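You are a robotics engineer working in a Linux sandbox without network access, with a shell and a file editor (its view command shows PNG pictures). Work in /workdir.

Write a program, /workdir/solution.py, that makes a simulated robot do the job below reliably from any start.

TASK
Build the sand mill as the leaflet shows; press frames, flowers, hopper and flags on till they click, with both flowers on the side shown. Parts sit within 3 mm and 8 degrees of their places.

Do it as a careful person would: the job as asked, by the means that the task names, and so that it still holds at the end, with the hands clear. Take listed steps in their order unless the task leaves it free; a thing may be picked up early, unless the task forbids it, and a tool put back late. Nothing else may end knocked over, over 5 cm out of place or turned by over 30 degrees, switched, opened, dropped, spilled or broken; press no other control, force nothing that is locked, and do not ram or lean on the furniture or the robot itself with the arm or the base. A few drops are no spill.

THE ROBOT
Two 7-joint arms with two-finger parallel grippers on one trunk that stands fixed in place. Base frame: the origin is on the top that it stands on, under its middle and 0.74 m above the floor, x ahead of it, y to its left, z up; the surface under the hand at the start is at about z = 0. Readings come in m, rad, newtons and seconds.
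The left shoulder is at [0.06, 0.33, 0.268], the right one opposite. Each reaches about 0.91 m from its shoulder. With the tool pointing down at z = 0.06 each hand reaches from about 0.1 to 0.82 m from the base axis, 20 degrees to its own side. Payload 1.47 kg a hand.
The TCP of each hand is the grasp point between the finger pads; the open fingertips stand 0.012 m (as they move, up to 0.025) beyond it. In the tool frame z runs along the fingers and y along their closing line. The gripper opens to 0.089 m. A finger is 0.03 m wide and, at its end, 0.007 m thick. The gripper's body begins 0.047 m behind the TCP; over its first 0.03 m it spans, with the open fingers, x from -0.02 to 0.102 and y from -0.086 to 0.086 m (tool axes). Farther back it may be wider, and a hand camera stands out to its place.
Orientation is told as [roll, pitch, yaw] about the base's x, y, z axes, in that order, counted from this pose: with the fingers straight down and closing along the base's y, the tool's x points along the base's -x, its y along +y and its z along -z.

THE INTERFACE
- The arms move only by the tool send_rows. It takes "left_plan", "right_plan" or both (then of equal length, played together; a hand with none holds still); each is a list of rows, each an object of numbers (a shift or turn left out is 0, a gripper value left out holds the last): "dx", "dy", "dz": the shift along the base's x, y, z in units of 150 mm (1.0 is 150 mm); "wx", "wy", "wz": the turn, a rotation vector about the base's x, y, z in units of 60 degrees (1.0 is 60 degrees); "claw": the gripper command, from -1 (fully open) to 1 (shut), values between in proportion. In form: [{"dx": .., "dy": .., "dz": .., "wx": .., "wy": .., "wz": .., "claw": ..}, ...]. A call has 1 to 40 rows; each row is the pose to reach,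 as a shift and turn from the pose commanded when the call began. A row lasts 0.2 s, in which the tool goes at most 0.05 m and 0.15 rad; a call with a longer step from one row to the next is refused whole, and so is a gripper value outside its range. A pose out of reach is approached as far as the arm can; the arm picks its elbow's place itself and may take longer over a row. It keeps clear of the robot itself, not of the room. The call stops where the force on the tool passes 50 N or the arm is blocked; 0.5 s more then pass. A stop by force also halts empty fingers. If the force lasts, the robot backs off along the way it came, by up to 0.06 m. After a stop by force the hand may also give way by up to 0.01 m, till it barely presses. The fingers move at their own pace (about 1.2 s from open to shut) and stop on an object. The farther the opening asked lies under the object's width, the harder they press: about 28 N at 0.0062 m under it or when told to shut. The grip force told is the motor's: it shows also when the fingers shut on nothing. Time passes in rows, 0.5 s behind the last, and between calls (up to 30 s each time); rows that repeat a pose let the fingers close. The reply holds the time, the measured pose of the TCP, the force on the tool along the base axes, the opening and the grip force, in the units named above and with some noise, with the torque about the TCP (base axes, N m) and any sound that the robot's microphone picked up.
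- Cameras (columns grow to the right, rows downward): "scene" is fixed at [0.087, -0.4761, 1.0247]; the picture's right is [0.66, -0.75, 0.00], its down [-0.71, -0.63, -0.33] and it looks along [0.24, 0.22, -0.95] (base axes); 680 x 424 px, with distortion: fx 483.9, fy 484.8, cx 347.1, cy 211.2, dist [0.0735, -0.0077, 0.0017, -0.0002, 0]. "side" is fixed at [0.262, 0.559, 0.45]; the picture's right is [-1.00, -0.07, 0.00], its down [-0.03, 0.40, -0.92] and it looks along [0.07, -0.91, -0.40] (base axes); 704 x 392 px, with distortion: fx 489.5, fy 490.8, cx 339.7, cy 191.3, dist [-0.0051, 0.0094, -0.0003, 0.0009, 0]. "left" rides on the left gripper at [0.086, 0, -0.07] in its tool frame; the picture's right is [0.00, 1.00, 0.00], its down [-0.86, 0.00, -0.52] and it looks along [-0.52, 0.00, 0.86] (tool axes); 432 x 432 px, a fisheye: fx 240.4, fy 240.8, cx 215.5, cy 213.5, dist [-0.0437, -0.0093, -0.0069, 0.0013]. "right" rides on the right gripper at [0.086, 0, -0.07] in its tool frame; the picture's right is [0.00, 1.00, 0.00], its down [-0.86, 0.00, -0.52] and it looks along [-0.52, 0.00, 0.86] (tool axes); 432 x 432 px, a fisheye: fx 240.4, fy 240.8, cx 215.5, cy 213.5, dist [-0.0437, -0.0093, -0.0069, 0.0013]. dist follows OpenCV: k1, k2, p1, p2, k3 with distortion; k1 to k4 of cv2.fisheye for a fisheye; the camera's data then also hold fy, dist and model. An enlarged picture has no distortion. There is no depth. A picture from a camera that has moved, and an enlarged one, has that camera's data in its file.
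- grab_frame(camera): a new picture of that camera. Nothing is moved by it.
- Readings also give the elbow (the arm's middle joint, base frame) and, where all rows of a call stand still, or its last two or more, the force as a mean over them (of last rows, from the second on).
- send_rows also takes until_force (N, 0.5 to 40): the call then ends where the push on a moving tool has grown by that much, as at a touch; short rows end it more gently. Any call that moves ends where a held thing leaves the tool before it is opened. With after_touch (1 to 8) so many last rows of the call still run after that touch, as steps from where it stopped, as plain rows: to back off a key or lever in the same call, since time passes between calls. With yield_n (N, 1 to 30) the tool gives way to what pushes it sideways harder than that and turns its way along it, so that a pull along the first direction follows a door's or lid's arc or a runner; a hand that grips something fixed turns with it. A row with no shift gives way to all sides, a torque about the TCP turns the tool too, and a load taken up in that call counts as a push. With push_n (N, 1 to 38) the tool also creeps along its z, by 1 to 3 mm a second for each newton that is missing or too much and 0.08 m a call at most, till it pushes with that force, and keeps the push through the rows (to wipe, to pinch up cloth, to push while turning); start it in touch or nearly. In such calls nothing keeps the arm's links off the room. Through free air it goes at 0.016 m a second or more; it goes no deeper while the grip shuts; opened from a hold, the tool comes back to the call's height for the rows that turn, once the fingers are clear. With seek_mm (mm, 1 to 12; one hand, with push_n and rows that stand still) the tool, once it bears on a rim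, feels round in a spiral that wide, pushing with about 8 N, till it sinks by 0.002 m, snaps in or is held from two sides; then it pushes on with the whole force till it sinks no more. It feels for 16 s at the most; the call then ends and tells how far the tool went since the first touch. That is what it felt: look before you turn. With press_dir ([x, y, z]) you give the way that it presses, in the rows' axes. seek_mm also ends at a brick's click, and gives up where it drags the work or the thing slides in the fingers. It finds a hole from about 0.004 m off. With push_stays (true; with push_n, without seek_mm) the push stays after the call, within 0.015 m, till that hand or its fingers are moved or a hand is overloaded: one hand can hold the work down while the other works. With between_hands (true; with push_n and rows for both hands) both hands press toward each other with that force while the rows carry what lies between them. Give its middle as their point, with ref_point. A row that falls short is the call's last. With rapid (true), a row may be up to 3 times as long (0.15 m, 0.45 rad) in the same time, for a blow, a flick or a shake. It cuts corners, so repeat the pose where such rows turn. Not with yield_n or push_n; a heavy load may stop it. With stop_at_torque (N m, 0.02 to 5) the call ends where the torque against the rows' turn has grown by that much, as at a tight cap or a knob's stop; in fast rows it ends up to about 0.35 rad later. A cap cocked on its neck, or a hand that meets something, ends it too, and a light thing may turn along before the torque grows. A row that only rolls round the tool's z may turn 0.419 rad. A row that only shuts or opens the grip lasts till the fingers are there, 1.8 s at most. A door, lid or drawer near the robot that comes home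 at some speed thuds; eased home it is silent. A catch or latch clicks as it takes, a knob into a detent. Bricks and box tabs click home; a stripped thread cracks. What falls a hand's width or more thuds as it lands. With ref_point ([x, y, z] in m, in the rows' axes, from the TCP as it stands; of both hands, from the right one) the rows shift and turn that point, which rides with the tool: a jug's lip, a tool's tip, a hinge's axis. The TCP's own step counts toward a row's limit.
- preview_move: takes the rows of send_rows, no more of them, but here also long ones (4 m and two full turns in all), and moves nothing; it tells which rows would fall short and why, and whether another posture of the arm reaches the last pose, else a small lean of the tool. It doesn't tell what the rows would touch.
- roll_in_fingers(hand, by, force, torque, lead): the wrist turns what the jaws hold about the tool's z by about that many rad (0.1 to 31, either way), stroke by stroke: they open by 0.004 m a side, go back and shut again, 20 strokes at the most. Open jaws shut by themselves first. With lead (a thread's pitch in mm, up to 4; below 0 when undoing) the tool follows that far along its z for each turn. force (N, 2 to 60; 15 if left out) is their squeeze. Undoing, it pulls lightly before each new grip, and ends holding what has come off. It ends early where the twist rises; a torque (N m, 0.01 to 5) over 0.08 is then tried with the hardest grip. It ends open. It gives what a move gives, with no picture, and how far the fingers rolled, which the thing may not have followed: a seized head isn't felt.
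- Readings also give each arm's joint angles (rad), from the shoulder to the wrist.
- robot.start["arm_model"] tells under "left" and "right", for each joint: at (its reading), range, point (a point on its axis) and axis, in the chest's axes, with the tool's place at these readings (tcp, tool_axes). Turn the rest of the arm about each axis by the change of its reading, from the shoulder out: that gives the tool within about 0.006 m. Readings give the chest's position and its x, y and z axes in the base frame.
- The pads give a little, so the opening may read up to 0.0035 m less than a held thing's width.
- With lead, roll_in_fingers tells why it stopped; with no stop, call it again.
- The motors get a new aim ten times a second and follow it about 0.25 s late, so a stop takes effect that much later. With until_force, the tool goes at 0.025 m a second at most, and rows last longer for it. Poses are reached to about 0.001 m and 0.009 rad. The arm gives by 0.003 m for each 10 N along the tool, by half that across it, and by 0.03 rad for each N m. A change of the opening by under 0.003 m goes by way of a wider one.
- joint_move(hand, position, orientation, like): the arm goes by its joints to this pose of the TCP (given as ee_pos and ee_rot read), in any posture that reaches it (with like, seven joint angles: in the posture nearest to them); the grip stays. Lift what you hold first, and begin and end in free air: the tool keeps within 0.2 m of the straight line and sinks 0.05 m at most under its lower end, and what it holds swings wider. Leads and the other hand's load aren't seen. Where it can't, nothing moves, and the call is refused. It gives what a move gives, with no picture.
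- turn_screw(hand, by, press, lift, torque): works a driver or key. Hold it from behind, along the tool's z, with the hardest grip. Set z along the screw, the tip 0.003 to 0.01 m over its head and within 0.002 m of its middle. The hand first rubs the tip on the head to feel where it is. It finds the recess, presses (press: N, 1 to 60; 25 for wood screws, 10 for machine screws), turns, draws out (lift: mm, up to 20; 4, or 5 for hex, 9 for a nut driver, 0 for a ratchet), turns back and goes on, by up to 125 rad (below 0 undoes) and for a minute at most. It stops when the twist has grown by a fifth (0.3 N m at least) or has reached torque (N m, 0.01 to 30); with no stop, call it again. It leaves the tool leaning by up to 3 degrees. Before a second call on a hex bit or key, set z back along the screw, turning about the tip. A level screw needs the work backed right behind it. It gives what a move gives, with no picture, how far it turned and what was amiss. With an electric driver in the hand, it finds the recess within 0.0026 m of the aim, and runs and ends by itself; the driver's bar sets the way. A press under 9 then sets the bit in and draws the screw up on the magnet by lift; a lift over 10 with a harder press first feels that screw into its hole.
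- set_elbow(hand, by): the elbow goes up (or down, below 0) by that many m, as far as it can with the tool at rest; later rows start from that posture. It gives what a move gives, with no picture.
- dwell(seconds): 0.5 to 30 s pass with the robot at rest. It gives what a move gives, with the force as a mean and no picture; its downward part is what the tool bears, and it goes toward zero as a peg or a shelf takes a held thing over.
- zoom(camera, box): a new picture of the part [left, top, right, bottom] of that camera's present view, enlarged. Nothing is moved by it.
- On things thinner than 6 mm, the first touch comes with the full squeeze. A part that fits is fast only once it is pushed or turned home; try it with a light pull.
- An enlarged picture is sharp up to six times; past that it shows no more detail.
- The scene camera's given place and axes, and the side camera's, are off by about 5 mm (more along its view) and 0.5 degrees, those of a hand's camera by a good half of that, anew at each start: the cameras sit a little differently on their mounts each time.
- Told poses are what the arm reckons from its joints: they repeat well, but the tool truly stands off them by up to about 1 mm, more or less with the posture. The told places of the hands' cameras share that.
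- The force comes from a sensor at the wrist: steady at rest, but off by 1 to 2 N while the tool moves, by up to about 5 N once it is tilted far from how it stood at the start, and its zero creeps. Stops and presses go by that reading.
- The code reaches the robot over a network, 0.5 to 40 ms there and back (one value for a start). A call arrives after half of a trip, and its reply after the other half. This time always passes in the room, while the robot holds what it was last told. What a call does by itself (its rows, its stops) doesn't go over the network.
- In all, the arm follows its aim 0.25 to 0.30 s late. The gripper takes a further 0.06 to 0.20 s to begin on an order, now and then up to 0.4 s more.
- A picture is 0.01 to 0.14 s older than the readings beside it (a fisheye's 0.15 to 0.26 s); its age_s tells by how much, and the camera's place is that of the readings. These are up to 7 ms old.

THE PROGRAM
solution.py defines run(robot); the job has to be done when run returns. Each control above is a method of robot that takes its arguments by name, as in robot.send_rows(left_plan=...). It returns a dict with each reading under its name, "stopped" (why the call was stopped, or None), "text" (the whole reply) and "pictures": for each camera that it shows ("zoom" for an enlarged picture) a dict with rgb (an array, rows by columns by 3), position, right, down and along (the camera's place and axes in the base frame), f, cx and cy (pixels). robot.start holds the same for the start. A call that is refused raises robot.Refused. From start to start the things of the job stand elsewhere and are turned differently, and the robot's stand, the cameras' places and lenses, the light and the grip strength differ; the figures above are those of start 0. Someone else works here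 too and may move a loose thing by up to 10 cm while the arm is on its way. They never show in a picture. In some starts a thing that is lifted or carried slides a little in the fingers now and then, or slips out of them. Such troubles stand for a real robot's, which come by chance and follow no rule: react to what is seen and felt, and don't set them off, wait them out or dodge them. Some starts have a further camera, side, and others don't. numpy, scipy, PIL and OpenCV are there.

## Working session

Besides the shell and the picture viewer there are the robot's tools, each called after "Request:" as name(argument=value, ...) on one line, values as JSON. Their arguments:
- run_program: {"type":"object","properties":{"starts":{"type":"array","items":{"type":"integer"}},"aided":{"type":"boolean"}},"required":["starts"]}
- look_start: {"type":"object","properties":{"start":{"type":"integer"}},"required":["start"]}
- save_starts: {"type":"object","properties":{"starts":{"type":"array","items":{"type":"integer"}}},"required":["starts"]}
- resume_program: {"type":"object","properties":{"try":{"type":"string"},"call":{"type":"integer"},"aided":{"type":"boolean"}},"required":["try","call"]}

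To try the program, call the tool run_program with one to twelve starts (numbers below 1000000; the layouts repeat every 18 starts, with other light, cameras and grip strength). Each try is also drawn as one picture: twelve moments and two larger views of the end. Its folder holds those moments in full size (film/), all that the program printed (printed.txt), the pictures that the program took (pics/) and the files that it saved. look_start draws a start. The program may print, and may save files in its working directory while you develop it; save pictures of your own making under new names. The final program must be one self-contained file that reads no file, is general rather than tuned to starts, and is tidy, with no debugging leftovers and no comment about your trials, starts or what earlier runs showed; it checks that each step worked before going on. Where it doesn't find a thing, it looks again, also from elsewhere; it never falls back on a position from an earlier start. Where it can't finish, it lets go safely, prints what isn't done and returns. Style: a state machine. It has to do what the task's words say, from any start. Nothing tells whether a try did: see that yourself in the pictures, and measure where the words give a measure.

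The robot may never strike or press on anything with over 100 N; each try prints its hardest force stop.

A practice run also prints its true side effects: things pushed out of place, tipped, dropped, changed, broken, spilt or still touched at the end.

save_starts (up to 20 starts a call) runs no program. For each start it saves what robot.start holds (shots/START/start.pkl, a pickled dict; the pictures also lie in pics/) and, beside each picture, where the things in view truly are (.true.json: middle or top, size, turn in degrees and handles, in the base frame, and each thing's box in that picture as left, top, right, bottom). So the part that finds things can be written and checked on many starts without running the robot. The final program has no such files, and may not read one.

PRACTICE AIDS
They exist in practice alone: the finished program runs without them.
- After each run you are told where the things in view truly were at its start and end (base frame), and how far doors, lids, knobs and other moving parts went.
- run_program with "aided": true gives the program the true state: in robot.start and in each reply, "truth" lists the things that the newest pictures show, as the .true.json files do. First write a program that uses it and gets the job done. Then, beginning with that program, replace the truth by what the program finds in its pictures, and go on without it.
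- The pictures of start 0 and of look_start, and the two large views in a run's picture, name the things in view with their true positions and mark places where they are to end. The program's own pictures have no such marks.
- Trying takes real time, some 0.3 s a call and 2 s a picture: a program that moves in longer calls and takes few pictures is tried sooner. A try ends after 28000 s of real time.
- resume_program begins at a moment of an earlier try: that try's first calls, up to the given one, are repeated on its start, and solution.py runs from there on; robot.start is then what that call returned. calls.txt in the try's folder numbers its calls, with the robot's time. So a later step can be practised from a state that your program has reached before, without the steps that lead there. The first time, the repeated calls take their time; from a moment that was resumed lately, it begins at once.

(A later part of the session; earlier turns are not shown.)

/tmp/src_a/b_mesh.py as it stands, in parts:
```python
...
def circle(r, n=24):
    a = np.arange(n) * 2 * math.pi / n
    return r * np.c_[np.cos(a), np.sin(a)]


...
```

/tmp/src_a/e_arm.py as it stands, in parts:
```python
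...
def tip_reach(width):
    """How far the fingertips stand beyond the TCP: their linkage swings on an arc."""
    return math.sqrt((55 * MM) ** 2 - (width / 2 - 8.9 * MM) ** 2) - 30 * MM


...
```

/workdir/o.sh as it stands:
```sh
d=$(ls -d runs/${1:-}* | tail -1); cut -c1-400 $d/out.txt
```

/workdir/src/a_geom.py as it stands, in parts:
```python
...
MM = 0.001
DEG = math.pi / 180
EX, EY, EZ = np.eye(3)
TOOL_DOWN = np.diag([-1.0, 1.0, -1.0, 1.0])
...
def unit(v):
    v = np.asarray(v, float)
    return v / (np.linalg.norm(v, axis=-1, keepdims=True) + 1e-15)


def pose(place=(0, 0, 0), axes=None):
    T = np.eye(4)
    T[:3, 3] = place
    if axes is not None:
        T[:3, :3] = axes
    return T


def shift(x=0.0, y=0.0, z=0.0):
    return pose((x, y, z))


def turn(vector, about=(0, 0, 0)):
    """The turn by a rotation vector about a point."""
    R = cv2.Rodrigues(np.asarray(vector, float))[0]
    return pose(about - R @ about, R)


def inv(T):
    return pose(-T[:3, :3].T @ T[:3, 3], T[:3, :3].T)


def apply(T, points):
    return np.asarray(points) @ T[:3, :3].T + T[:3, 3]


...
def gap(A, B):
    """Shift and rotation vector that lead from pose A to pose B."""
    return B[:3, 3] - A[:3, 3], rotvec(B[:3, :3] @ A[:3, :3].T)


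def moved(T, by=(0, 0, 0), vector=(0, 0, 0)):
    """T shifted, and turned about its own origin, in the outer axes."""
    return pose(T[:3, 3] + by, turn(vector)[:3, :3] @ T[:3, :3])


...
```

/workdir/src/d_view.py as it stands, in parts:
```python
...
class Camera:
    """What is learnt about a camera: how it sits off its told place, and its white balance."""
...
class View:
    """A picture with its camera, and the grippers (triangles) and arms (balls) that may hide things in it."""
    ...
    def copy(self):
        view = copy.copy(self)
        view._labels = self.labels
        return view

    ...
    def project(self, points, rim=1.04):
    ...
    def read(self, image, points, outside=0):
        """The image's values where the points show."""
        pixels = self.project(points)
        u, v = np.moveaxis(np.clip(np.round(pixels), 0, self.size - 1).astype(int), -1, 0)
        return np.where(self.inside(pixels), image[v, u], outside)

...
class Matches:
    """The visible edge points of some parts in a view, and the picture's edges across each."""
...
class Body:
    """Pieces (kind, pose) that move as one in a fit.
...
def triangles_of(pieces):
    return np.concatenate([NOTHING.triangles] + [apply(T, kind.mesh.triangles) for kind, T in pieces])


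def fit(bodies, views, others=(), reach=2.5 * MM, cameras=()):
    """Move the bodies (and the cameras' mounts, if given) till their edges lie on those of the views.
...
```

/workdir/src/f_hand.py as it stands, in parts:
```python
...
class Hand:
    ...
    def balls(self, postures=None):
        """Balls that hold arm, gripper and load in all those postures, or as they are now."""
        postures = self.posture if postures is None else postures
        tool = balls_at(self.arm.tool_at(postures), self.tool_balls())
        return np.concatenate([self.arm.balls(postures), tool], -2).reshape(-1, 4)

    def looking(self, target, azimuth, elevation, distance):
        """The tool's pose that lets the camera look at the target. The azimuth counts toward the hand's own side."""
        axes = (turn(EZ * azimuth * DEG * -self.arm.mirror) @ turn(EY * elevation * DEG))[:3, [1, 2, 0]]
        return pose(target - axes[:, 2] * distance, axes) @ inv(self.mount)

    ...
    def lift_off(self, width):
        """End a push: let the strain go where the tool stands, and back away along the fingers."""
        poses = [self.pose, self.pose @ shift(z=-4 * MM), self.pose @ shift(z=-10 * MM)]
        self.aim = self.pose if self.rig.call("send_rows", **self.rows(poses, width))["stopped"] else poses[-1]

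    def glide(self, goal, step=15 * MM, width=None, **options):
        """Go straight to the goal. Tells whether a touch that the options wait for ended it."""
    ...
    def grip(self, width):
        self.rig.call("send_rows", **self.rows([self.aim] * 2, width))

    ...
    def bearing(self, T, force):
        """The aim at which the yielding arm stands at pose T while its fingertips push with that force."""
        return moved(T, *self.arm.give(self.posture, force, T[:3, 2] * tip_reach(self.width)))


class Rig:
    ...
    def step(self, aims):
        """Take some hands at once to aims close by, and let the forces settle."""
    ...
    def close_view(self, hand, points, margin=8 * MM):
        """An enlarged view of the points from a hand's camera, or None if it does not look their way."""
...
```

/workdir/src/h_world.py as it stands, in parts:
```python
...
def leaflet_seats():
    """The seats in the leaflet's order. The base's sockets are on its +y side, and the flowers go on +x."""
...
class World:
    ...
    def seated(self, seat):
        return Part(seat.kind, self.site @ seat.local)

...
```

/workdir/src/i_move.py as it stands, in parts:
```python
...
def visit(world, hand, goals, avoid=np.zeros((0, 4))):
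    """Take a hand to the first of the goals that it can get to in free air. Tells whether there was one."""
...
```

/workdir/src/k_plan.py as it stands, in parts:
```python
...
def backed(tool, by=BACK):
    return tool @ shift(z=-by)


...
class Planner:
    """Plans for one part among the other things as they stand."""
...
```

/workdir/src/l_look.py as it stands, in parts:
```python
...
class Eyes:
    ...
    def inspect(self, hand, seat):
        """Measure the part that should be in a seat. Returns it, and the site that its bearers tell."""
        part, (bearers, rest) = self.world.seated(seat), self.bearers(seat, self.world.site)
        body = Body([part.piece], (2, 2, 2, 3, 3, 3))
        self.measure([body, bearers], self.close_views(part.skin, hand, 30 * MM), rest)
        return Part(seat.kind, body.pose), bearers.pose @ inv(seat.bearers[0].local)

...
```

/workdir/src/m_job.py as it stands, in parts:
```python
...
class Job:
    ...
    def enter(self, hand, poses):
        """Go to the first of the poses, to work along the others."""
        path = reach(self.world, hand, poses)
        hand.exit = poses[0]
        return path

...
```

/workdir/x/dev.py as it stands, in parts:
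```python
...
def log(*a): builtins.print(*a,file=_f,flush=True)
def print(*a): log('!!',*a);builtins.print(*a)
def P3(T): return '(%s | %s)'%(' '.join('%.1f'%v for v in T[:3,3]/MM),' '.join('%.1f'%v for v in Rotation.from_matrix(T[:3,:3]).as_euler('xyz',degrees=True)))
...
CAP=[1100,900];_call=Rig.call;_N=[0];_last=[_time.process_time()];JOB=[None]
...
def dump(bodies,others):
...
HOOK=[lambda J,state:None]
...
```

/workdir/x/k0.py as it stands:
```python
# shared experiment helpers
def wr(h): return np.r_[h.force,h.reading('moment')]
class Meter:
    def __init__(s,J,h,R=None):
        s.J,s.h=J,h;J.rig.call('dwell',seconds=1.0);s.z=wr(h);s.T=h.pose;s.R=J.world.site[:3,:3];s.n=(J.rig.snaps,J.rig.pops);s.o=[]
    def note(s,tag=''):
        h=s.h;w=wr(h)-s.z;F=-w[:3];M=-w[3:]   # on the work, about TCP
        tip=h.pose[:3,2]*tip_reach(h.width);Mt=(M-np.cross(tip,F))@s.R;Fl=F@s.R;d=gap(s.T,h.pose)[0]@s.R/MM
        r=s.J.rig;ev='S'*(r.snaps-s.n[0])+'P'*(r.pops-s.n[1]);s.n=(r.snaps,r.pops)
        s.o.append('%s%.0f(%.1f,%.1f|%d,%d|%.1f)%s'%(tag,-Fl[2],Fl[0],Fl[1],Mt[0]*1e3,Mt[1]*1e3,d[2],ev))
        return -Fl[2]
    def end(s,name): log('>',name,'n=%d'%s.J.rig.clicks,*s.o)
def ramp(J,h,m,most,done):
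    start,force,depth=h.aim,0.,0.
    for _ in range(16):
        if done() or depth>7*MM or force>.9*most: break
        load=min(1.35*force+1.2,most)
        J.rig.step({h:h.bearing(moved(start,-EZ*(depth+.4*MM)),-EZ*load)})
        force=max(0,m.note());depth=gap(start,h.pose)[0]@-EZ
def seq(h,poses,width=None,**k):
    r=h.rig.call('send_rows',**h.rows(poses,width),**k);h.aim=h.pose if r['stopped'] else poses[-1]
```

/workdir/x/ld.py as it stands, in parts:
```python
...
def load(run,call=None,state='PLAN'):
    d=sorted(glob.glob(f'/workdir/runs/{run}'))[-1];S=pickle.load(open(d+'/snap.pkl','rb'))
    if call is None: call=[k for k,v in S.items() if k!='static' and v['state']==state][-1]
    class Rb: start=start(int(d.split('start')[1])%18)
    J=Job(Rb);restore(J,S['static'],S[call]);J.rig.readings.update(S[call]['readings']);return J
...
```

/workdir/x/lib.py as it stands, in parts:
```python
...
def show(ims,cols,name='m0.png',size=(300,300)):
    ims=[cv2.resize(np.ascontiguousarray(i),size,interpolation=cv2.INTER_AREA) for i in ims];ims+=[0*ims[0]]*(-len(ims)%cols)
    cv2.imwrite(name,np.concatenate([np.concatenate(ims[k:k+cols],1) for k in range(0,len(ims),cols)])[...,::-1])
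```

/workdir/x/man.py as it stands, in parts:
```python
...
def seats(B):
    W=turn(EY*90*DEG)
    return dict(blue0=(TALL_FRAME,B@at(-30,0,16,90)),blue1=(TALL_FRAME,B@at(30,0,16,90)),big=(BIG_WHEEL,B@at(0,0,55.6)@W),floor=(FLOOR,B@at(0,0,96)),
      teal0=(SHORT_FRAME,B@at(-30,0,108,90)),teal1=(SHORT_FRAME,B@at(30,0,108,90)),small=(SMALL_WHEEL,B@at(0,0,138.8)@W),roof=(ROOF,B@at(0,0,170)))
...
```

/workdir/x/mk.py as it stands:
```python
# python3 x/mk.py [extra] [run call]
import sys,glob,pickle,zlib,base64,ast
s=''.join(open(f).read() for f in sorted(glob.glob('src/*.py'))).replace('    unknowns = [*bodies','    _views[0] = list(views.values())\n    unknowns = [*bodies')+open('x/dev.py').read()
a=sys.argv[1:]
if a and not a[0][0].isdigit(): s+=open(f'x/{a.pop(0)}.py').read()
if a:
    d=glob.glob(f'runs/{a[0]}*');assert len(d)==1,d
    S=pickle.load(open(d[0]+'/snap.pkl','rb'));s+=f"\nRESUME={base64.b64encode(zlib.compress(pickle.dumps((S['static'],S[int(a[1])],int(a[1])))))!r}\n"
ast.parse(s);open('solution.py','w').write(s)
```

```bash
cd /workdir; cat src/d_view.py; cat x/lib.py x/ld.py
```

```text
# ---------------------------------------------------------------------------
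# Pictures, and fitting the parts' edges to them
# ---------------------------------------------------------------------------

HUES = {  # from, to (degrees) and least saturation
    "wood": (18, 42, 0.26), "green": (100, 150, 0.25), "teal": (152, 200, 0.27), "blue": (204, 246, 0.27),
    "purple": (252, 296, 0.22), "pink": (312, 347, 0.3), "red": (347, 374, 0.42),
    "orange": (14, 31, 0.66), "yellow": (39, 64, 0.6)}
SHADES = {"white": "other", "blue": "teal", "pink": "red"}   # what some colours turn into out of the light
COLOURS = ["other", "dark", "white"] + list(HUES)
WOOD = np.array([159.0, 125.0, 86.0])


class Camera:
    """What is learnt about a camera: how it sits off its told place, and its white balance."""

    sigma = (3, 3, 3, 0.35, 0.35, 0.35)

    def __init__(self):
        self.error = np.eye(4)
        self.gains = np.ones(3)

    def nudge(self, change):
        self.error = self.error @ change


class View:
    """A picture with its camera, and the grippers (triangles) and arms (balls) that may hide things in it."""

    def __init__(self, picture, camera, triangles=NOTHING.triangles, balls=np.zeros((0, 4))):
        self.camera, self.triangles, self.balls = camera, triangles, balls
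        axes = np.c_[picture["right"], picture["down"], picture["along"]]
        self.told = pose(picture["position"], Rotation.from_matrix(axes).as_matrix())
        self.sigma = (0.3, 0.3, 0.3, 0.06, 0.06, 0.06)
        self.focal = np.array([picture["f"], picture.get("fy", picture["f"])])
        self.centre = np.array([picture["cx"], picture["cy"]])
        self.model, self.dist = picture.get("model"), picture.get("dist")
        self.rgb = np.asarray(picture["rgb"])
        self.smooth = cv2.GaussianBlur(np.sqrt(self.rgb.astype(np.float32) * 255), (0, 0), 0.8)
        self.size = np.array(self.rgb.shape[1::-1])
        self.gains, self._labels = camera.gains, None

    def copy(self):
        view = copy.copy(self)
        view._labels = self.labels
        return view

    def nudge(self, change):
        self.told = self.told @ change

    @property
    def pose(self):
        return self.told @ self.camera.error

    @property
    def eye(self):
        return self.pose[:3, 3]

    @property
    def labels(self):
        """For each pixel, its index in COLOURS."""
        if self._labels is None:
            rgb = cv2.GaussianBlur(self.rgb.astype(np.float32), (0, 0), 0.7) * np.float32(self.gains / 255)
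            h, s, v = cv2.split(cv2.cvtColor(rgb, cv2.COLOR_RGB2HSV))
            labels = np.zeros(h.shape, np.uint8)
            for name, (low, high, least) in HUES.items():
                labels[((h - low) % 360 < high - low) & (s > least)] = COLOURS.index(name)
            beige = (h > 15) & (h < 60) & (s * (1 - h / 60) < 0.13) & (s < 0.4)
            labels[beige] = COLOURS.index("other")
            labels[(s < 0.2 + 0.06 * beige) & (v > 0.55)] = COLOURS.index("white")
            labels[(h > 43) & (h < 64) & (s > 0.4)] = COLOURS.index("yellow")
            labels[(v < 0.07) | ((v < 0.3) & (s * v < 0.07))] = COLOURS.index("dark")
            self._labels = labels
        return self._labels

    def balance(self):
        """Set the camera's white balance by the table's wood."""
        pixels = self.project(lattice(np.arange(0, 0.42, 0.008), np.arange(-0.46, 0.7, 0.008), [0]))
        u, v = pixels[self.inside(pixels)].astype(int).T
        rgb = cv2.GaussianBlur(self.rgb, (0, 0), 1)[v, u] + 1.0
        tints = rgb / rgb.sum(1, keepdims=True)
        wood = rgb[np.linalg.norm(tints - (0.445, 0.335, 0.22), axis=1) < 0.085]
        if len(wood) > 200:
            self.gains, self._labels = WOOD / np.median(wood, 0), None
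            self.camera.gains = self.gains

    def mask(self, colour):
        return self.labels == COLOURS.index(colour)

    def project(self, points, rim=1.04):
        x, y, z = np.moveaxis(apply(inv(self.pose), points), -1, 0)
        if self.model == "fisheye":
            r = np.hypot(x, y) + 1e-12
            angle = np.minimum(np.arctan2(r, z), 1.4)
            scale = angle * np.polyval([*self.dist[::-1], 1], angle ** 2) / r
            scale = np.where(angle < rim, scale, 100 / r)
            x, y = x * scale, y * scale
        else:
            x, y = x / np.maximum(z, 1e-3), y / np.maximum(z, 1e-3)
            if self.dist is not None:
                k1, k2, p1, p2, k3 = self.dist
                r2 = np.minimum(x * x + y * y, 1.5)
                scale = np.polyval([k3, k2, k1, 1], r2) + 2 * (p1 * y + p2 * x)
                x, y = x * scale + p2 * r2, y * scale + p1 * r2
        return np.stack([x, y], -1) * self.focal + self.centre

    def inside(self, pixels, border=0):
        return ((pixels >= border) & (pixels <= self.size - 1 - border)).all(-1)

    def read(self, image, points, outside=0):
        """The image's values where the points show."""
        pixels = self.project(points)
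        u, v = np.moveaxis(np.clip(np.round(pixels), 0, self.size - 1).astype(int), -1, 0)
        return np.where(self.inside(pixels), image[v, u], outside)

    def shows(self, points, triangles=NOTHING.triangles):
        """Which points lie in the picture, hidden neither by the robot nor by the triangles."""
        eye = self.eye
        rays, centres = points - eye, self.balls[:, :3] - eye
        share = np.clip(rays @ centres.T / (rays ** 2).sum(1)[:, None], 0, 1)
        clear = (np.linalg.norm(share[..., None] * rays[:, None] - centres, axis=2) > self.balls[:, 3]).all(1)
        clear &= self.inside(self.project(points), 4)
        clear[clear] = ~hidden(points[clear], eye, np.concatenate([triangles, self.triangles]))
        return clear

    def silhouette(self, triangles):
        a, b, c = np.moveaxis(triangles - self.eye, 1, 0)
        corners = self.project(triangles[(np.cross(b, a) * c).sum(1) > 0])
        image = np.zeros(self.rgb.shape[:2], np.uint8)
        for t in np.round(corners[(np.abs(corners) < 4000).all((1, 2))] * 16).astype(np.int32):
            cv2.fillConvexPoly(image, t, 1, shift=4)
        return image


class Matches:
    """The visible edge points of some parts in a view, and the picture's edges across each."""

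    def __init__(self, view, body, cover, reach):
        eye = view.eye
        rows = []
        for kind, T in body.pieces:
            points, ways = apply(T, kind.edge_points), kind.edge_ways @ T[:3, :3].T
            a, b = np.einsum("nkj,nj->kn", ways[:, 1:], unit(eye - points))
            outline = a * b < 0
            crease = ((ways[:, 1] * ways[:, 2]).sum(1) < 0.6) & (np.maximum(a, b) > 0.1)
            colour = np.full(len(points), COLOURS.index(kind.colour))
            rows.append(np.c_[points, ways[:, 0], ways[:, 1] + ways[:, 2], outline, colour][outline | crease])
        rows = np.concatenate(rows)
        rows = rows[view.shows(rows[:, :3], cover)]
        self.points = rows[:, :3]
        if len(rows):
            self._search(view, rows[:, 3:6], rows[:, 6:9], rows[:, 9:10] > 0, rows[:, 10:], reach)

    def _search(self, view, tangents, outwards, outline, colour, reach):
        pixels = view.project(self.points)
        slopes = np.stack([view.project(self.points + 1e-5 * a) - pixels for a in np.eye(3)], 2) / 1e-5
        along = unit(np.einsum("nij,nj->ni", slopes, tangents))
        across = along[:, ::-1] * [-1, 1]
        across[np.einsum("ni,nij,nj->n", across, slopes, outwards) < 0] *= -1
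        self.slopes = np.einsum("ni,nij->nj", across, slopes)
        self.scale = np.linalg.norm(self.slopes, axis=1)
        span = int(np.clip(2.5 * reach * np.median(self.scale), 4, 40))
        steps = np.arange(-span - 2, span + 3)
        grid = (pixels[:, None] + across[:, None] * steps[:, None]).astype(np.float32)
        profile = sum(cv2.remap(view.smooth, grid + np.float32(side * along[:, None]), None, cv2.INTER_CUBIC,
                                borderMode=cv2.BORDER_REPLICATE) for side in (-1.5, 0, 1.5)) / 3
        change = np.linalg.norm(profile[:, 2:] - profile[:, :-2], axis=2)
        before, here, after = change[:, :-2], change[:, 1:-1], change[:, 2:]
        peak = (here > before) & (here >= after) & (here > 5)
        labels = cv2.remap(view.labels, grid, None, cv2.INTER_NEAREST)
        own = (labels == colour) | (labels == COLOURS.index("red")) & (colour == COLOURS.index("pink"))
        inner, outer = own[:, :-4] | own[:, 1:-3], own[:, 4:]
        fitting = np.where(outline, inner * (1 - 0.55 * outer), 0.7 * (inner | outer))
        self.offsets = steps[2:-2] + peak * 0.5 * (before - after) / np.minimum(before - 2 * here + after, -1e-6)
        self.weights = peak * here / (here + 15) * np.maximum(fitting, 0.12)

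    def pull(self, guess, reach):
        """Where the nearest edges lie (pixels across), how sure each is, and its weight in a fit."""
        width = np.maximum(0.75, reach * self.scale)
        near = self.weights * np.exp(-0.5 * ((self.offsets - guess[:, None]) / width[:, None]) ** 2)
        total = near.sum(1) + 1e-9
        sure = total / (total + 0.08)
        return (near * self.offsets).sum(1) / total, sure, sure / width ** 2 / max(6, len(sure) / 40)

    def jacobian(self, frame):
        """Pixels across for each shift and turn of the points in that frame."""
        R = frame[:3, :3]
        return np.c_[self.slopes @ R, np.cross(self.points - frame[:3, 3], self.slopes) @ R]


class Body:
    """Pieces (kind, pose) that move as one in a fit.

    sigma tells how far they may be off (mm and degrees) along and about the axes of the frame.
    After a fit, score is the share of their visible edge that the pictures confirm.
    """

    def __init__(self, pieces, sigma, frame=None, only_in=None):
        self.pieces, self.sigma, self.only_in = list(pieces), sigma, only_in
        kind, T = self.pieces[0]
        self.frame = pose(apply(T, kind.middle)) if frame is None else frame
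        self.score, self.points = 0.0, 0

    @property
    def pose(self):
        return self.pieces[0][1]

    def nudge(self, change):
        motion = self.frame @ change @ inv(self.frame)
        self.pieces = [(kind, motion @ T) for kind, T in self.pieces]
        self.frame = self.frame @ change


def triangles_of(pieces):
    return np.concatenate([NOTHING.triangles] + [apply(T, kind.mesh.triangles) for kind, T in pieces])


def fit(bodies, views, others=(), reach=2.5 * MM, cameras=()):
    """Move the bodies (and the cameras' mounts, if given) till their edges lie on those of the views.

    The other pieces only hide things.
    """
    views = {view: view.copy() for view in views}
    pairs = [(body, views[view]) for body in bodies for view in views if body.only_in in (None, view)]
    unknowns = [*bodies, *views.values(), *cameras]
    column = {id(thing): slice(6 * i, 6 * i + 6) for i, thing in enumerate(unknowns)}
    sigma = np.maximum([thing.sigma for thing in unknowns], 1e-3) * np.repeat([MM, DEG], 3)
    stiffness, state = sigma.ravel() ** -2.0, np.zeros(sigma.size)
    for width in np.geomspace(reach, 0.25 * MM, 2 + int(math.log2(reach / (0.25 * MM)))):
        cover = triangles_of([piece for body in bodies for piece in body.pieces] + list(others))
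        terms = []
        for body, view in pairs:
            matches = Matches(view, body, cover, width)
            if len(matches.points):
                J = np.zeros((len(matches.points), sigma.size))
                J[:, column[id(body)]] = matches.jacobian(body.frame)
                for thing in (view, view.camera):
                    if id(thing) in column:
                        J[:, column[id(thing)]] = -matches.jacobian(view.pose)
                terms.append((body, matches, J))
        step = np.zeros(sigma.size)
        for _ in range(8):
            normal, target = np.diag(stiffness), -stiffness * state
            for _, matches, J in terms:
                offsets, _, weights = matches.pull(J @ step, width)
                normal += J.T @ (J * weights[:, None])
                target += J.T @ (weights * offsets)
            step = np.linalg.solve(normal, target)
        state += step
        for thing, change in zip(unknowns, step.reshape(-1, 6)):
            thing.nudge(pose(change[:3]) @ turn(change[3:]))
    for body in bodies:
        sure = np.concatenate([[]] + [m.pull(J @ step, width)[1] for b, m, J in terms if b is body])
        body.score, body.points = sure.sum() / (len(sure) + 4), len(sure)


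import glob,pickle,json,sys,time
exec(''.join(open(f).read() for f in sorted(glob.glob('/workdir/src/*.py'))))
np.set_printoptions(suppress=True,precision=3,linewidth=170)
def start(i): return pickle.load(open(f'/workdir/shots/{i}/start.pkl','rb'))
def arms(i):
    s=start(i);c=pose(s["chest position"], np.array(s["chest axes"]).T);return {h:Arm(s['arm_model'][h],c) for h in('left','right')}
def P3(T): return '(%s | %s)'%(' '.join('%.1f'%v for v in T[:3,3]/MM),' '.join('%.1f'%v for v in Rotation.from_matrix(T[:3,:3]).as_euler('xyz',degrees=True)))
def D3(A,B):
    d=gap(A,B);return '[%s | %s]'%(' '.join('%.2f'%v for v in d[0]/MM),' '.join('%.2f'%v for v in d[1]/DEG))
import warnings;warnings.filterwarnings('ignore',message='Gimbal')
PAL=np.array([(128,128,128),(0,0,0),(255,255,255),(160,120,80),(0,200,0),(0,180,180),(0,0,255),(150,0,200),(255,120,200),(255,0,0),(255,128,0),(255,255,0)],np.uint8)
def show(ims,cols,name='m0.png',size=(300,300)):
    ims=[cv2.resize(np.ascontiguousarray(i),size,interpolation=cv2.INTER_AREA) for i in ims];ims+=[0*ims[0]]*(-len(ims)%cols)
    cv2.imwrite(name,np.concatenate([np.concatenate(ims[k:k+cols],1) for k in range(0,len(ims),cols)])[...,::-1])
# load(run, call) -> Job restored from a snapshot
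exec(open('/workdir/x/lib.py').read());exec(open('/workdir/x/why.py').read())
_d=open('/workdir/x/dev.py').read();exec(_d[_d.index('_KINDS={'):_d.index('HOOK=[')])
def load(run,call=None,state='PLAN'):
    d=sorted(glob.glob(f'/workdir/runs/{run}'))[-1];S=pickle.load(open(d+'/snap.pkl','rb'))
    if call is None: call=[k for k,v in S.items() if k!='static' and v['state']==state][-1]
    class Rb: start=start(int(d.split('start')[1])%18)
    J=Job(Rb);restore(J,S['static'],S[call]);J.rig.readings.update(S[call]['readings']);return J
def whypick(J,part,n=6):
    P=Planner(J.world,J.hands,part);lift=P.lift();print(part.kind.name,P3(part.pose),'lift',lift[2]);k=0
    for g in GRASPS[part.kind]:
        for t in g.twins(part):
            T=part.pose@t.tool
            if lean(T)<65*DEG and k<n:
                f=P.fits(T,t,lift);print(' ',P3(T@TOOL_DOWN),'seats',g.seats,'fits',f)
                if f:
                    k+=1
                    for h in J.hands: print('  ',h.name);explain(P.spaces[h],[backed(T),T,moved(T,lift)])
    return P
def bestpick(J,part,n=4):
    P=Planner(J.world,J.hands,part);lift=P.lift();out=[];nf=0
    for g in GRASPS[part.kind]:
        for t in g.twins(part):
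            T=part.pose@t.tool
            if lean(T)<65*DEG and P.fits(T,t,lift):
                nf+=1
                if nf<400:
                  for h in J.hands:
                    S=P.spaces[h];poses=[backed(T),T,moved(T,lift)]
                    for q in S.arm.postures(poses[0]):
                        if S.spare(q[None],True)[0]>-.03:
                            p=S.arm.follow(q,[X for A,B in zip(poses,poses[1:]) for X in line(A,B,.03,.2)])
                            if p is not None: out.append((S.spare(p,True).min(),h.name,P3(T@TOOL_DOWN),p[0].round(2).tolist(),{k:v for k,v in why(S,p,True).items() if v[0]<3}))
    print(part.kind.name,P3(part.pose),'fitting',nf)
    for hn in('left','right'):
        for o in sorted([o for o in out if o[1]==hn],key=lambda o:-o[0])[:n]: print('  ',*o[1:])
```

```bash
cd /workdir; cat x/k0.py > x/k2.py; cat >> x/k2.py <<'E'
def hook(J,st):
    W=J.world;seat=W.seats[-1];pl=Planner(W,J.hands,None);REC=[]
    up=shift(z=28*MM+tip_reach(0));h,o=J.hands
    tool=W.site@pose(seat.local[:3,3])@up@turn(EZ*180*DEG)@TOOL_DOWN
    h.grip(0);path=J.enter(h,[backed(tool),tool]);h.glide(backed(tool,25*MM))
    tgt=W.site[:3,3]+.125*EZ
    ok=visit(W,o,[o.looking(tgt,az,el,d) for el in(12,20,30) for az in(-35,-45,-25,-55,-135,-145) for d in(.25,.3)],h.balls(path));log('> visit',ok,P3(inv(W.site)@o.pose@o.mount))
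    tool=moved(tool,gap(W.seated(seat).pose,J.eyes.inspect(h,seat)[0].pose)[0])
    def shot(tag):
        vs=[J.rig.close_view(o,apply(W.site,np.array([(0,0,a),(0,0,b)])*MM),5*MM) for a,b in((0,125),(105,240))]
        REC.append((tag,[dict(rgb=v.rgb,pose=v.pose,f=v.focal,c=v.centre,tri=v.triangles,balls=v.balls,gains=v.gains) for v in vs]))
        pickle.dump((REC,W.site,[s.local for s in W.seats]),open('rec.pkl','wb'))
    class M2(Meter):
        def note(s,tag=''):
            f=Meter.note(s,tag);shot(s.o[-1]);Meter.note(s,'~');return f
    done=lambda: False
    for n in range(2):
        h.glide(backed(tool,5*MM),5*MM);h.glide(backed(tool,1.*MM),1*MM)
        m=M2(J,h);m.note('z');ramp(J,h,m,(26,14)[n],done)
        if n:
            a=h.aim
            for d in((.7,0),(0,0),(-.7,0),(0,0),(0,.7),(0,0),(0,-.7),(0,0)):
                J.rig.step({h:moved(a,W.site[:3,:2]@d*MM)});m.note('r')
        h.lift_off(0);m.note('off');m.end('ramp')
    h.glide(backed(tool));return True
HOOK[0]=hook;CAP[0]=220
E
python3 x/mk.py k2 037_start11 683
```

```text
(no output)
```

Request:
resume_program(try="037_start11", call=683)

```text
start 11: the program ran to its end; ended at 1097 s after 110 calls; force stops 0; side effects: none; picture: runs/039_start11/film.png
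truly, at the start (base frame, m): green mill base middle [0.315, -0.055, 0.014], turned -87.0 degrees; white mill floor middle [0.184, -0.161, 0.008], turned -100.0 degrees; purple mill roof middle [0.357, -0.218, 0.008], turned -6.0 degrees; yellow mill wheel middle [0.291, 0.095, 0.031], turned -175.0 degrees; orange mill wheel middle [0.215, 0.213, 0.023], turned -160.0 degrees; red toy spade middle [0.39, -0.362, 0.053], turned -90.0 degrees; blue toy rake middle [0.39, -0.428, 0.048], turned -90.0 degrees; white sieve middle [0.436, -0.135, 0.014], turned -66.0 degrees; tall blue frame middle [0.395, 0.24, 0.055], turned -90.0 degrees; short teal frame middle [0.395, 0.19, 0.046], turned -90.0 degrees; tall blue frame middle [0.395, 0.14, 0.055], turned -90.0 degrees; short teal frame middle [0.395, 0.09, 0.046], turned -90.0 degrees; pink flower middle [0.31, -0.366, 0.03], turned -105.0 degrees; yellow flag middle [0.488, -0.081, 0.004], turned -30.0 degrees; pink flower middle [0.27, -0.428, 0.03], turned -90.0 degrees; yellow flag middle [0.3, -0.254, 0.004], turned 38.0 degrees
truly, at the end (base frame, m): green mill base middle [0.314, -0.053, 0.014], turned -87.0 degrees; white mill floor middle [0.314, -0.053, 0.104], turned -87.0 degrees; purple mill roof middle [0.314, -0.053, 0.178], turned -86.0 degrees; yellow mill wheel middle [0.314, -0.06, 0.056], turned 3.0 degrees; orange mill wheel middle [0.315, -0.059, 0.139], turned -177.0 degrees; red toy spade middle [0.351, 0.011, 0.053], turned -88.0 degrees; blue toy rake middle [0.357, -0.113, 0.048], turned 95.0 degrees; white sieve middle [0.315, -0.053, 0.226], turned 12.0 degrees; tall blue frame middle [0.313, -0.023, 0.055], turned -87.0 degrees; short teal frame middle [0.313, -0.023, 0.137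], turned -86.0 degrees; tall blue frame middle [0.316, -0.083, 0.055], turned -87.0 degrees; short teal frame middle [0.316, -0.083, 0.137], turned -87.0 degrees; pink flower middle [0.316, -0.1, 0.056], turned 3.0 degrees; yellow flag middle [0.322, -0.01, 0.214], turned -82.0 degrees; pink flower middle [0.318, -0.099, 0.139], turned -170.0 degrees; yellow flag middle [0.328, -0.095, 0.214], turned -88.0 degrees
```

```bash
cd /workdir; sh o.sh 039 | grep -E "Trace|Error|CHECK|!!"; grep "^>" runs/039*/out.txt | sed -E 's/\|[-0-9]+,[-0-9]+\|/|/g'
```

```text
  CHECK sieve 0.5 mm 1.4 deg (-0.2 0.4 211.9 | 0.2 -1.4 178.8)
> visit True (92.0 -226.5 177.6 | 102.1 -0.0 -157.7)
> ramp n=5 z-0(0.0,0.0|0.0) ~-0(0.0,0.0|0.0) 2(0.2,0.1|-1.1) ~2(0.1,-0.1|-1.1) 5(0.4,-0.2|-1.1) ~5(0.3,-0.1|-1.1) 10(0.4,0.3|-1.2) ~10(0.4,0.4|-1.2) 14(-0.0,-0.4|-1.4)PP ~14(0.2,-0.1|-1.4) 21(-0.0,-0.0|-1.5) ~21(0.2,-0.1|-1.5) 27(0.0,0.2|-1.6) ~27(0.2,-0.1|-1.5) off-1(0.0,0.3|7.9) ~-1(0.2,0.1|7.9)
> ramp n=8 z-0(0.0,0.0|0.0) ~-0(0.0,0.0|0.0) 1(0.1,-0.1|-0.7) ~1(-0.0,-0.3|-0.7) 3(0.1,-0.0|-0.8)S ~3(0.1,-0.0|-0.8) 6(-0.2,-0.4|-0.9)P ~7(0.4,-0.1|-0.8)SS 11(-0.3,-0.5|-0.9)S ~10(0.3,-0.3|-1.0)P 14(0.2,-0.2|-1.1) ~14(0.1,-0.1|-1.1) r15(0.3,0.3|-1.0)S ~14(0.1,-0.4|-1.1)P r14(0.2,-0.3|-1.1) ~14(0.3,-0.0|-1.1) r14(-0.2,-0.3|-1.0)S ~14(-0.1,-0.5|-1.1)SSP r14(0.2,-0.3|-1.1)P ~14(0.5,-0.3|-1.1) r15(0.3,0.2|-1.1) ~14(0.4,0.4|-1.0) r17(1.3,0.0|-1.0)S ~14(0.4,-0.6|-1.1)P r14(-0.1,-0.7|-1.1) ~14(0.3,-0.4|-1.1) r14(0.5,-0.5|-1.1) ~15(0.7,-0.1|-1.1) off-0(0.3,-0.6|8.6) ~-0(0.2,-0.7|8.9)
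```

```bash
cd /workdir; cat > x/rec.py <<'E'
exec(open('x/lib.py').read())
REC,site,locs=pickle.load(open(glob.glob(f'runs/{sys.argv[1]}*')[0]+'/rec.pkl','rb'))
seats=leaflet_seats()
def mk(d):
    c=Camera();c.gains=d['gains'];T=d['pose']
    return View(dict(right=T[:3,0],down=T[:3,1],along=T[:3,2],position=T[:3,3],f=d['f'][0],fy=d['f'][1],cx=d['c'][0],cy=d['c'][1],rgb=d['rgb']),c,d['tri'],d['balls'])
V0=[mk(d) for d in REC[0][1]]
allb=Body([(s.kind,site@l) for s,l in zip(seats,locs)][:9],(3,3,3,1,1,1));fit([allb],V0,[(s.kind,site@l) for s,l in zip(seats,locs)][9:],4*MM);site=allb.pose
idx=[0,1,2,4,5,6,8,13,14,15,16];names='base b- b+ floor t- t+ roof hop f+ f- sieve'.split()
rest=[(s.kind,site@l) for i,(s,l) in enumerate(zip(seats,locs)) if i not in idx]
B=[Body([(seats[i].kind,site@locs[i])],(.6,.6,.6,1,1,1+4*(i>13))) for i in idx];fit(B,V0,rest,1.5*MM)
cover=triangles_of([p for b in B for p in b.pieces]+rest)
ims=[]
for v in V0:
    im=v.rgb.copy()
    for b in B:
        for u in v.project(Matches(v,b,cover,.001).points): cv2.circle(im,tuple(np.round(u*16).astype(int).tolist()),6,(255,0,255),-1,cv2.LINE_AA,4)
    ims.append(im)
show(ims,2,'m0.png',(432,432))
# photometric motion of each part between frame 0 and k: sideways u (mm), up z (mm), roll (deg); relative to its host
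right=unit(V0[0].pose[:3,0]*(1,1,0));fw=np.cross(EZ,right)
def motion(v0,v1,b):
    M=Matches(v0,b,cover,.001);P=M.points
    if len(P)<15: return None
    px=v0.project(P);o=b.pose[:3,3]
    Jp=np.stack([(v0.project(P+d*1e-5)-px)/1e-2 for d in(right,EZ,np.cross(fw,P-o)*DEG/MM)],2)
    off=np.array([(i,j) for i in(-1,0,1) for j in(-1,0,1)],np.float32)
    G=(px[:,None]+off).astype(np.float32);smp=lambda im,G:cv2.remap(im,G,None,cv2.INTER_CUBIC)
    A=cv2.GaussianBlur(v0.smooth,(0,0),.8);Bi=cv2.GaussianBlur(v1.smooth,(0,0),.8);Bi=Bi*A.mean()/Bi.mean()
    gx,gy=(smp(cv2.Sobel(A,-1,*d,ksize=3)/8,G) for d in((1,0),(0,1)));a=smp(A,G)
    Jm=(gx[...,None]*Jp[:,None,None,0]+gy[...,None]*Jp[:,None,None,1]).reshape(-1,3);x=np.zeros(3)
    g=v1.project(P)-px
    for _ in range(12):
        r=(a-smp(Bi,(G+(g+Jp@x)[:,None]).astype(np.float32))).ravel();x+=np.linalg.lstsq(Jm,r,rcond=None)[0]
    return x,o
pairs=[(0,1,0),(0,2,0),(0,3,0),(1,4,3),(1,5,3),(1,6,3),(1,7,6),(1,8,6),(1,9,6)]
print(' '*14,*['%-17s'%(names[a]+'/'+names[b]) for _,a,b in pairs])
for tag,vs in REC[1:]:
    V=[mk(d) for d in vs];o=[]
    for k,a,b in pairs:
        ma,mb=motion(V0[k],V[k],B[a]),motion(V0[k],V[k],B[b])
        if ma is None or mb is None: o.append(' '*17);continue
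        d=np.cross(fw,ma[1]-mb[1])*mb[0][2]*DEG/MM;x=ma[0]-mb[0]-(d@right,d[2],0);o.append('%4d %4d %4d   '%tuple(np.round(x*100)))
    print('%-14s'%re.sub(r'\(.*\)','',tag),*o)
E
OMP_NUM_THREADS=1 python3 x/rec.py 039
```

```text
               b-/base           b+/base           floor/base        t-/floor          t+/floor          roof/floor        hop/roof          f+/roof           f-/roof          
2                -3    0    0      -2   -1   -2      -6   -2   -1       1    0   -3      -2    3    1      -1    1   -3       0   -1   -3                                       
5                -2   -2   -1      -2   -7   -2      -5   -6   -2       4   -3   -3      -1    0    2       1   -2   -4       1    2   -3                                       
10               -9    5   -3      -4    0   -6     -17   -3   -2       1    1   -7       1    1   -1      -3    0   -8      -4   -6    0                                       
14PP            -18   11   -9      20   -6  -41     -36   -7   -7       1   -1    8      -2  -10   -2      16  -17    1      -6   -4   -6                                       
21              -16   11    1      19    0  -16       2    1   -3      -4   -1   10       1  -16   -3      12  -24    1      -5  -11   -3                                       
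27              -15   12  -44      14  -18  -59     -49  -12   -5      -1    0   12       6  -12  -13      19  -17    3     -10  -10  -12                                       
off-1           -17   15    1      18    8  -10      14   11   -1      -4    1   23      -2  -18   -4      14  -20   -9       7   -8   -5                                       
z-0             -18   15    1      20    8  -12      13   11    0      -9    1   29      -2  -17   -3      17  -19   -4       7   -9   -5                                       
1               -17   14    4      21    9   -8      18   12    1      -7    2   33       1  -14    2      22  -18    4      10   -9   -8                                       
3S              -17   14  -14      17    4  -24      -6    7    0     -14   -2    7       1  -14   -5      -1  -15   -5      -2   -9   -8                                       
6P              -16   14  -12      18    4  -22      -4    5    0     -14   -3   17       0  -11    9       6  -20    3       4   -7   -8                                       
11S             -17   12  -21      19   -1  -33     -16   -1    1      -7    4    9       2  -15    9       8  -21   -8       2   -8   -2                                       
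14              -20   14  -37      18   -7  -51     -45   -6   -2      -7    1   16       4   -9    0      11  -17    1      -4   -9   -7                                       
r15S            -18   12  -35      18   -6  -45     -39   -6   -1     -16    2   29      -1  -11   12       7  -17    1      -6  -10   -8                                       
r14             -21   14  -31      20   -1  -44     -34   -2   -1     -31    6   57       2  -12   12       6  -18   -1      -8  -11   -7                                       
r14S            -22   22    5      22    5   -6      16   12  -12     -44    4   61       5  -22    7      -5  -29   -4      -1  -10   -8                                       
r14P            -20   15  -40      19   -5  -46     -50   -5   -2     -41    3   59       5  -10    0       4  -19    1     -15  -10   -9                                       
r15             -21   23   -8      21    7  -14      -6   11  -14     -43    4   56       6  -12    3      -2  -21   -2     -11  -16   -7                                       
r17S            -18   13  -36      22   -5  -44     -42   -6   -2     -43    4   61       4  -13    6       1  -23    0      -9  -10   -6                                       
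r14             -17   11  -35      22   -5  -42     -42   -7   -2     -43    2   58       9   -7   -4      -3  -16   -1      -9   -8  -11                                       
r14             -21   19  -49      18   -9  -55     -70   -6   -9     -36    5   40      10  -23  -19     -15  -22  -12     -15   -8   -2                                       
off-0           -23   19    2      21   14   -7       3   13   -3     -44    1   52       6  -22   -2     -17  -25  -13      -6   -9    1                                       
```

View /workdir/m0.png

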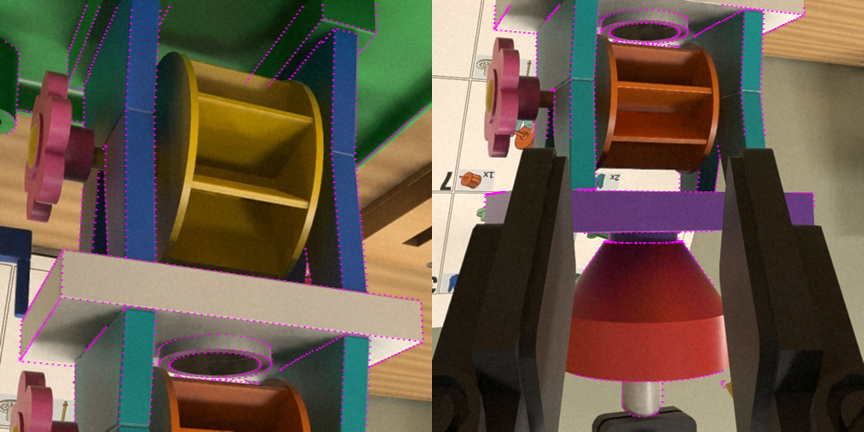

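```bash
cd /workdir; cat >> x/k0.py <<'E'
class Hold:
    def __init__(s,J,h):
        s.J,s.h=J,h;s.m=Meter(J,h);s.load=0.;s.f=0.;s.o=[];s.n=(J.rig.snaps,J.rig.pops)
        for _ in range(8):
            J.rig.step({h:moved(h.aim,-EZ*.5*MM)});s.f=s.m.note()
            if s.f>1: break
        s.at=h.pose;s.load=s.level=s.f;s.ev()
    def ev(s):
        r=s.J.rig;F=-(s.h.force-s.m.z[:3])@s.m.R
        e=''.join(w[0].upper() for w in re.findall('snap|pop',' '.join(re.findall('heard:.*',r.readings['text']))))
        s.o.append('%.0f'%s.f+(('%s=%d(%.1f,%.1f)'%(e,r.clicks,F[0],F[1])) if e else ''))
    def to(s,level,ds=((0,0),)*2):
        h=s.h;s.load+=level-s.level+.6*(s.level-s.f);s.level=level
        seq(h,[h.bearing(moved(s.at,s.m.R[:,:2]@d*MM),-EZ*s.load) for d in ds]);s.f=s.m.note();s.ev()
    def off(s,name):
        s.h.lift_off(0);s.f=s.m.note();s.ev();log('>',name,'n=%d'%s.J.rig.clicks,*s.o)
E
cat x/k0.py > x/k3.py; cat >> x/k3.py <<'E'
def hook(J,st):
    W=J.world;seat=W.seats[-1]
    up=shift(z=28*MM+tip_reach(0));h,o=J.hands
    tool=W.site@pose(seat.local[:3,3])@up@turn(EZ*180*DEG)@TOOL_DOWN
    h.grip(0);path=J.enter(h,[backed(tool),tool]);h.glide(backed(tool,25*MM))
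    tool=moved(tool,gap(W.seated(seat).pose,J.eyes.inspect(h,seat)[0].pose)[0])
    for n in range(8):
        h.glide(backed(tool,5*MM),5*MM);h.glide(backed(tool,1.*MM),1*MM)
        H=Hold(J,h)
        for f in (5,10)+((18,27) if J.rig.clicks>7 else ()): H.to(f)
        a=(0,.5,1.)[n%3]
        for k,f in enumerate([16,16,15,15,14,14,12,12,10,10,8,8,6.5,6.5,5,5,4,4,3,3,2.5,2]):
            w=a*min(1,f/14);d=np.array([(w,0),(0,w)][k%2]);H.to(f,[d,-d,0*d])
            if J.rig.clicks==9 and f<=4: break
        H.off(f'a={a}')
    h.glide(backed(tool));return True
HOOK[0]=hook;CAP[0]=330
E
python3 x/mk.py k3 037_start11 683
```

```text
(no output)
```

Request:
resume_program(try="037_start11", call=683)

```text
start 11: the program ran to its end; ended at 1311 s after 258 calls; force stops 0; side effects: none; picture: runs/040_start11/film.png
truly, at the start (base frame, m): green mill base middle [0.315, -0.055, 0.014], turned -87.0 degrees; white mill floor middle [0.184, -0.161, 0.008], turned -100.0 degrees; purple mill roof middle [0.357, -0.218, 0.008], turned -6.0 degrees; yellow mill wheel middle [0.291, 0.095, 0.031], turned -175.0 degrees; orange mill wheel middle [0.215, 0.213, 0.023], turned -160.0 degrees; red toy spade middle [0.39, -0.362, 0.053], turned -90.0 degrees; blue toy rake middle [0.39, -0.428, 0.048], turned -90.0 degrees; white sieve middle [0.436, -0.135, 0.014], turned -66.0 degrees; tall blue frame middle [0.395, 0.24, 0.055], turned -90.0 degrees; short teal frame middle [0.395, 0.19, 0.046], turned -90.0 degrees; tall blue frame middle [0.395, 0.14, 0.055], turned -90.0 degrees; short teal frame middle [0.395, 0.09, 0.046], turned -90.0 degrees; pink flower middle [0.31, -0.366, 0.03], turned -105.0 degrees; yellow flag middle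 [0.488, -0.081, 0.004], turned -30.0 degrees; pink flower middle [0.27, -0.428, 0.03], turned -90.0 degrees; yellow flag middle [0.3, -0.254, 0.004], turned 38.0 degrees
truly, at the end (base frame, m): green mill base middle [0.314, -0.054, 0.014], turned -87.0 degrees; white mill floor middle [0.314, -0.055, 0.104], turned -87.0 degrees; purple mill roof middle [0.315, -0.055, 0.178], turned -86.0 degrees; yellow mill wheel middle [0.314, -0.06, 0.056], turned 3.0 degrees; orange mill wheel middle [0.315, -0.06, 0.139], turned -176.0 degrees; red toy spade middle [0.351, 0.01, 0.053], turned -88.0 degrees; blue toy rake middle [0.358, -0.114, 0.048], turned 95.0 degrees; white sieve middle [0.315, -0.054, 0.226], turned 12.0 degrees; tall blue frame middle [0.313, -0.024, 0.055], turned -87.0 degrees; short teal frame middle [0.313, -0.025, 0.137], turned -86.0 degrees; tall blue frame middle [0.316, -0.084, 0.055], turned -87.0 degrees; short teal frame middle [0.316, -0.085, 0.138], turned -86.0 degrees; pink flower middle [0.316, -0.1, 0.056], turned 3.0 degrees; yellow flag middle [0.322, -0.012, 0.214], turned -82.0 degrees; pink flower middle [0.318, -0.1, 0.139], turned 159.0 degrees; yellow flag middle [0.328, -0.097, 0.214], turned -88.0 degrees
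```

```bash
cd /workdir; sh o.sh 040 | grep -E "Trace|Error|CHECK|!!"; grep "^>" runs/040*/out.txt; ls -la --time-style=full-iso runs/040*/ | cut -c30-
```

```text
  CHECK sieve 0.4 mm 1.3 deg (-0.2 0.4 211.9 | 0.1 -1.3 179.3)
> a=0 n=6 2 7 9 16PP=5(-0.2,-0.1) 16 15 15 14 14S=6(0.2,0.1) 12P=5(0.2,-0.0) 12 9 11 8 8 7 7 5 5 4S=6(0.1,-0.1) 4 4 3 3 3 -0
> a=0.5 n=6 3 5 11P=5(0.1,-0.1) 16S=6(-0.2,-0.2) 16P=5(0.1,-0.1) 15 15 13S=6(-0.7,0.4) 16P=5(0.2,0.3) 11S=6(-0.3,-0.2) 11P=5(-0.0,-0.0) 11 10S=6(0.0,0.4) 8P=5(-0.1,0.1) 8 8S=6(0.3,0.2) 7P=5(0.1,-0.1) 6 4 4S=6(0.1,-0.1) 4 3 3 3 1 -0
> a=1.0 n=6 2 5S=7(0.1,-0.2) 11 16PP=5(-0.6,0.3) 16 15 15 13 14S=6(-0.9,0.2) 10P=5(-3.4,0.5) 13 11 11 8 8 6S=6(-0.4,0.5) 7P=5(-0.3,0.3) 5S=6(-0.2,0.4) 6P=5(-0.1,0.4) 4S=6(0.0,0.2) 3 4 2 2 2 -0
> a=0 n=6 2 5SP=6(-0.1,0.0) 11P=5(-0.2,0.4) 14 16SSS=8(-1.8,0.8) 15PPP=5(-0.7,0.0) 15 15 14 13 13SS=7(-0.3,0.4) 9PP=5(0.0,0.9) 10 8 7 7 7 6 5 4S=6(0.5,0.8) 4 3 3 1 3 0
> a=0.5 n=6 2 5S=7(-0.4,-0.1) 11 15PSP=6(0.1,-0.1) 17P=5(0.5,-0.1) 15 15 15S=6(0.4,0.4) 15P=5(0.6,0.1) 11S=6(-0.3,-0.4) 12P=5(0.1,-0.1) 10S=6(-0.4,-0.1) 11P=5(0.2,0.2) 8 9 5 7S=6(0.5,-0.2) 5P=5(-0.0,-0.4) 6 4S=6(0.2,0.2) 4 3 3 3 3 -0
> a=1.0 n=7 2 7S=7(-0.5,0.1) 10PP=5(0.3,-0.6) 15 16 15 15 14 14 14 11 10S=6(1.0,0.0) 9P=5(1.1,-0.4) 8 9SS=7(0.6,-0.4) 7 6 6 6 5 3 3 3 3 1 -0
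> a=0 n=6 1 5 10 16PP=5(1.0,-0.5) 16 15 15 15 13 12S=6(0.4,0.3) 12SP=6(0.5,-0.4) 10P=5(0.4,-0.1) 11 8 8 7 7 5 5 4S=6(0.5,0.1) 4 4 3 2 2 -0
> a=0.5 n=6 1 6S=7(-0.2,0.3) 10 16PP=5(0.7,-0.3) 18S=6(-0.0,-0.5) 13P=5(0.8,-0.0) 15 14 13 14 11 11 9 8 8 6 7 5 5 6 4S=6(0.9,0.6) 3 3 3 3 -0

4096 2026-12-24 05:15:11.733907601 +0000 .
4096 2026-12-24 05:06:13.373931778 +0000 ..
9613 1970-01-01 00:00:00.000000000 +0000 calls.txt
4096 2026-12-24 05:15:11.721907601 +0000 film
8199 1970-01-01 00:00:00.000000000 +0000 film.png
3633 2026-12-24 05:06:25.016951497 +0000 fit001.jpg
7604 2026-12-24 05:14:37.030390558 +0000 out.txt
4096 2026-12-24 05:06:24.526113904 +0000 pics
   0 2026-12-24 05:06:13.886872683 +0000 printed.txt
9796 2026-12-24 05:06:17.812723529 +0000 snap.pkl
9505 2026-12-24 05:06:13.381014654 +0000 solution.py
```

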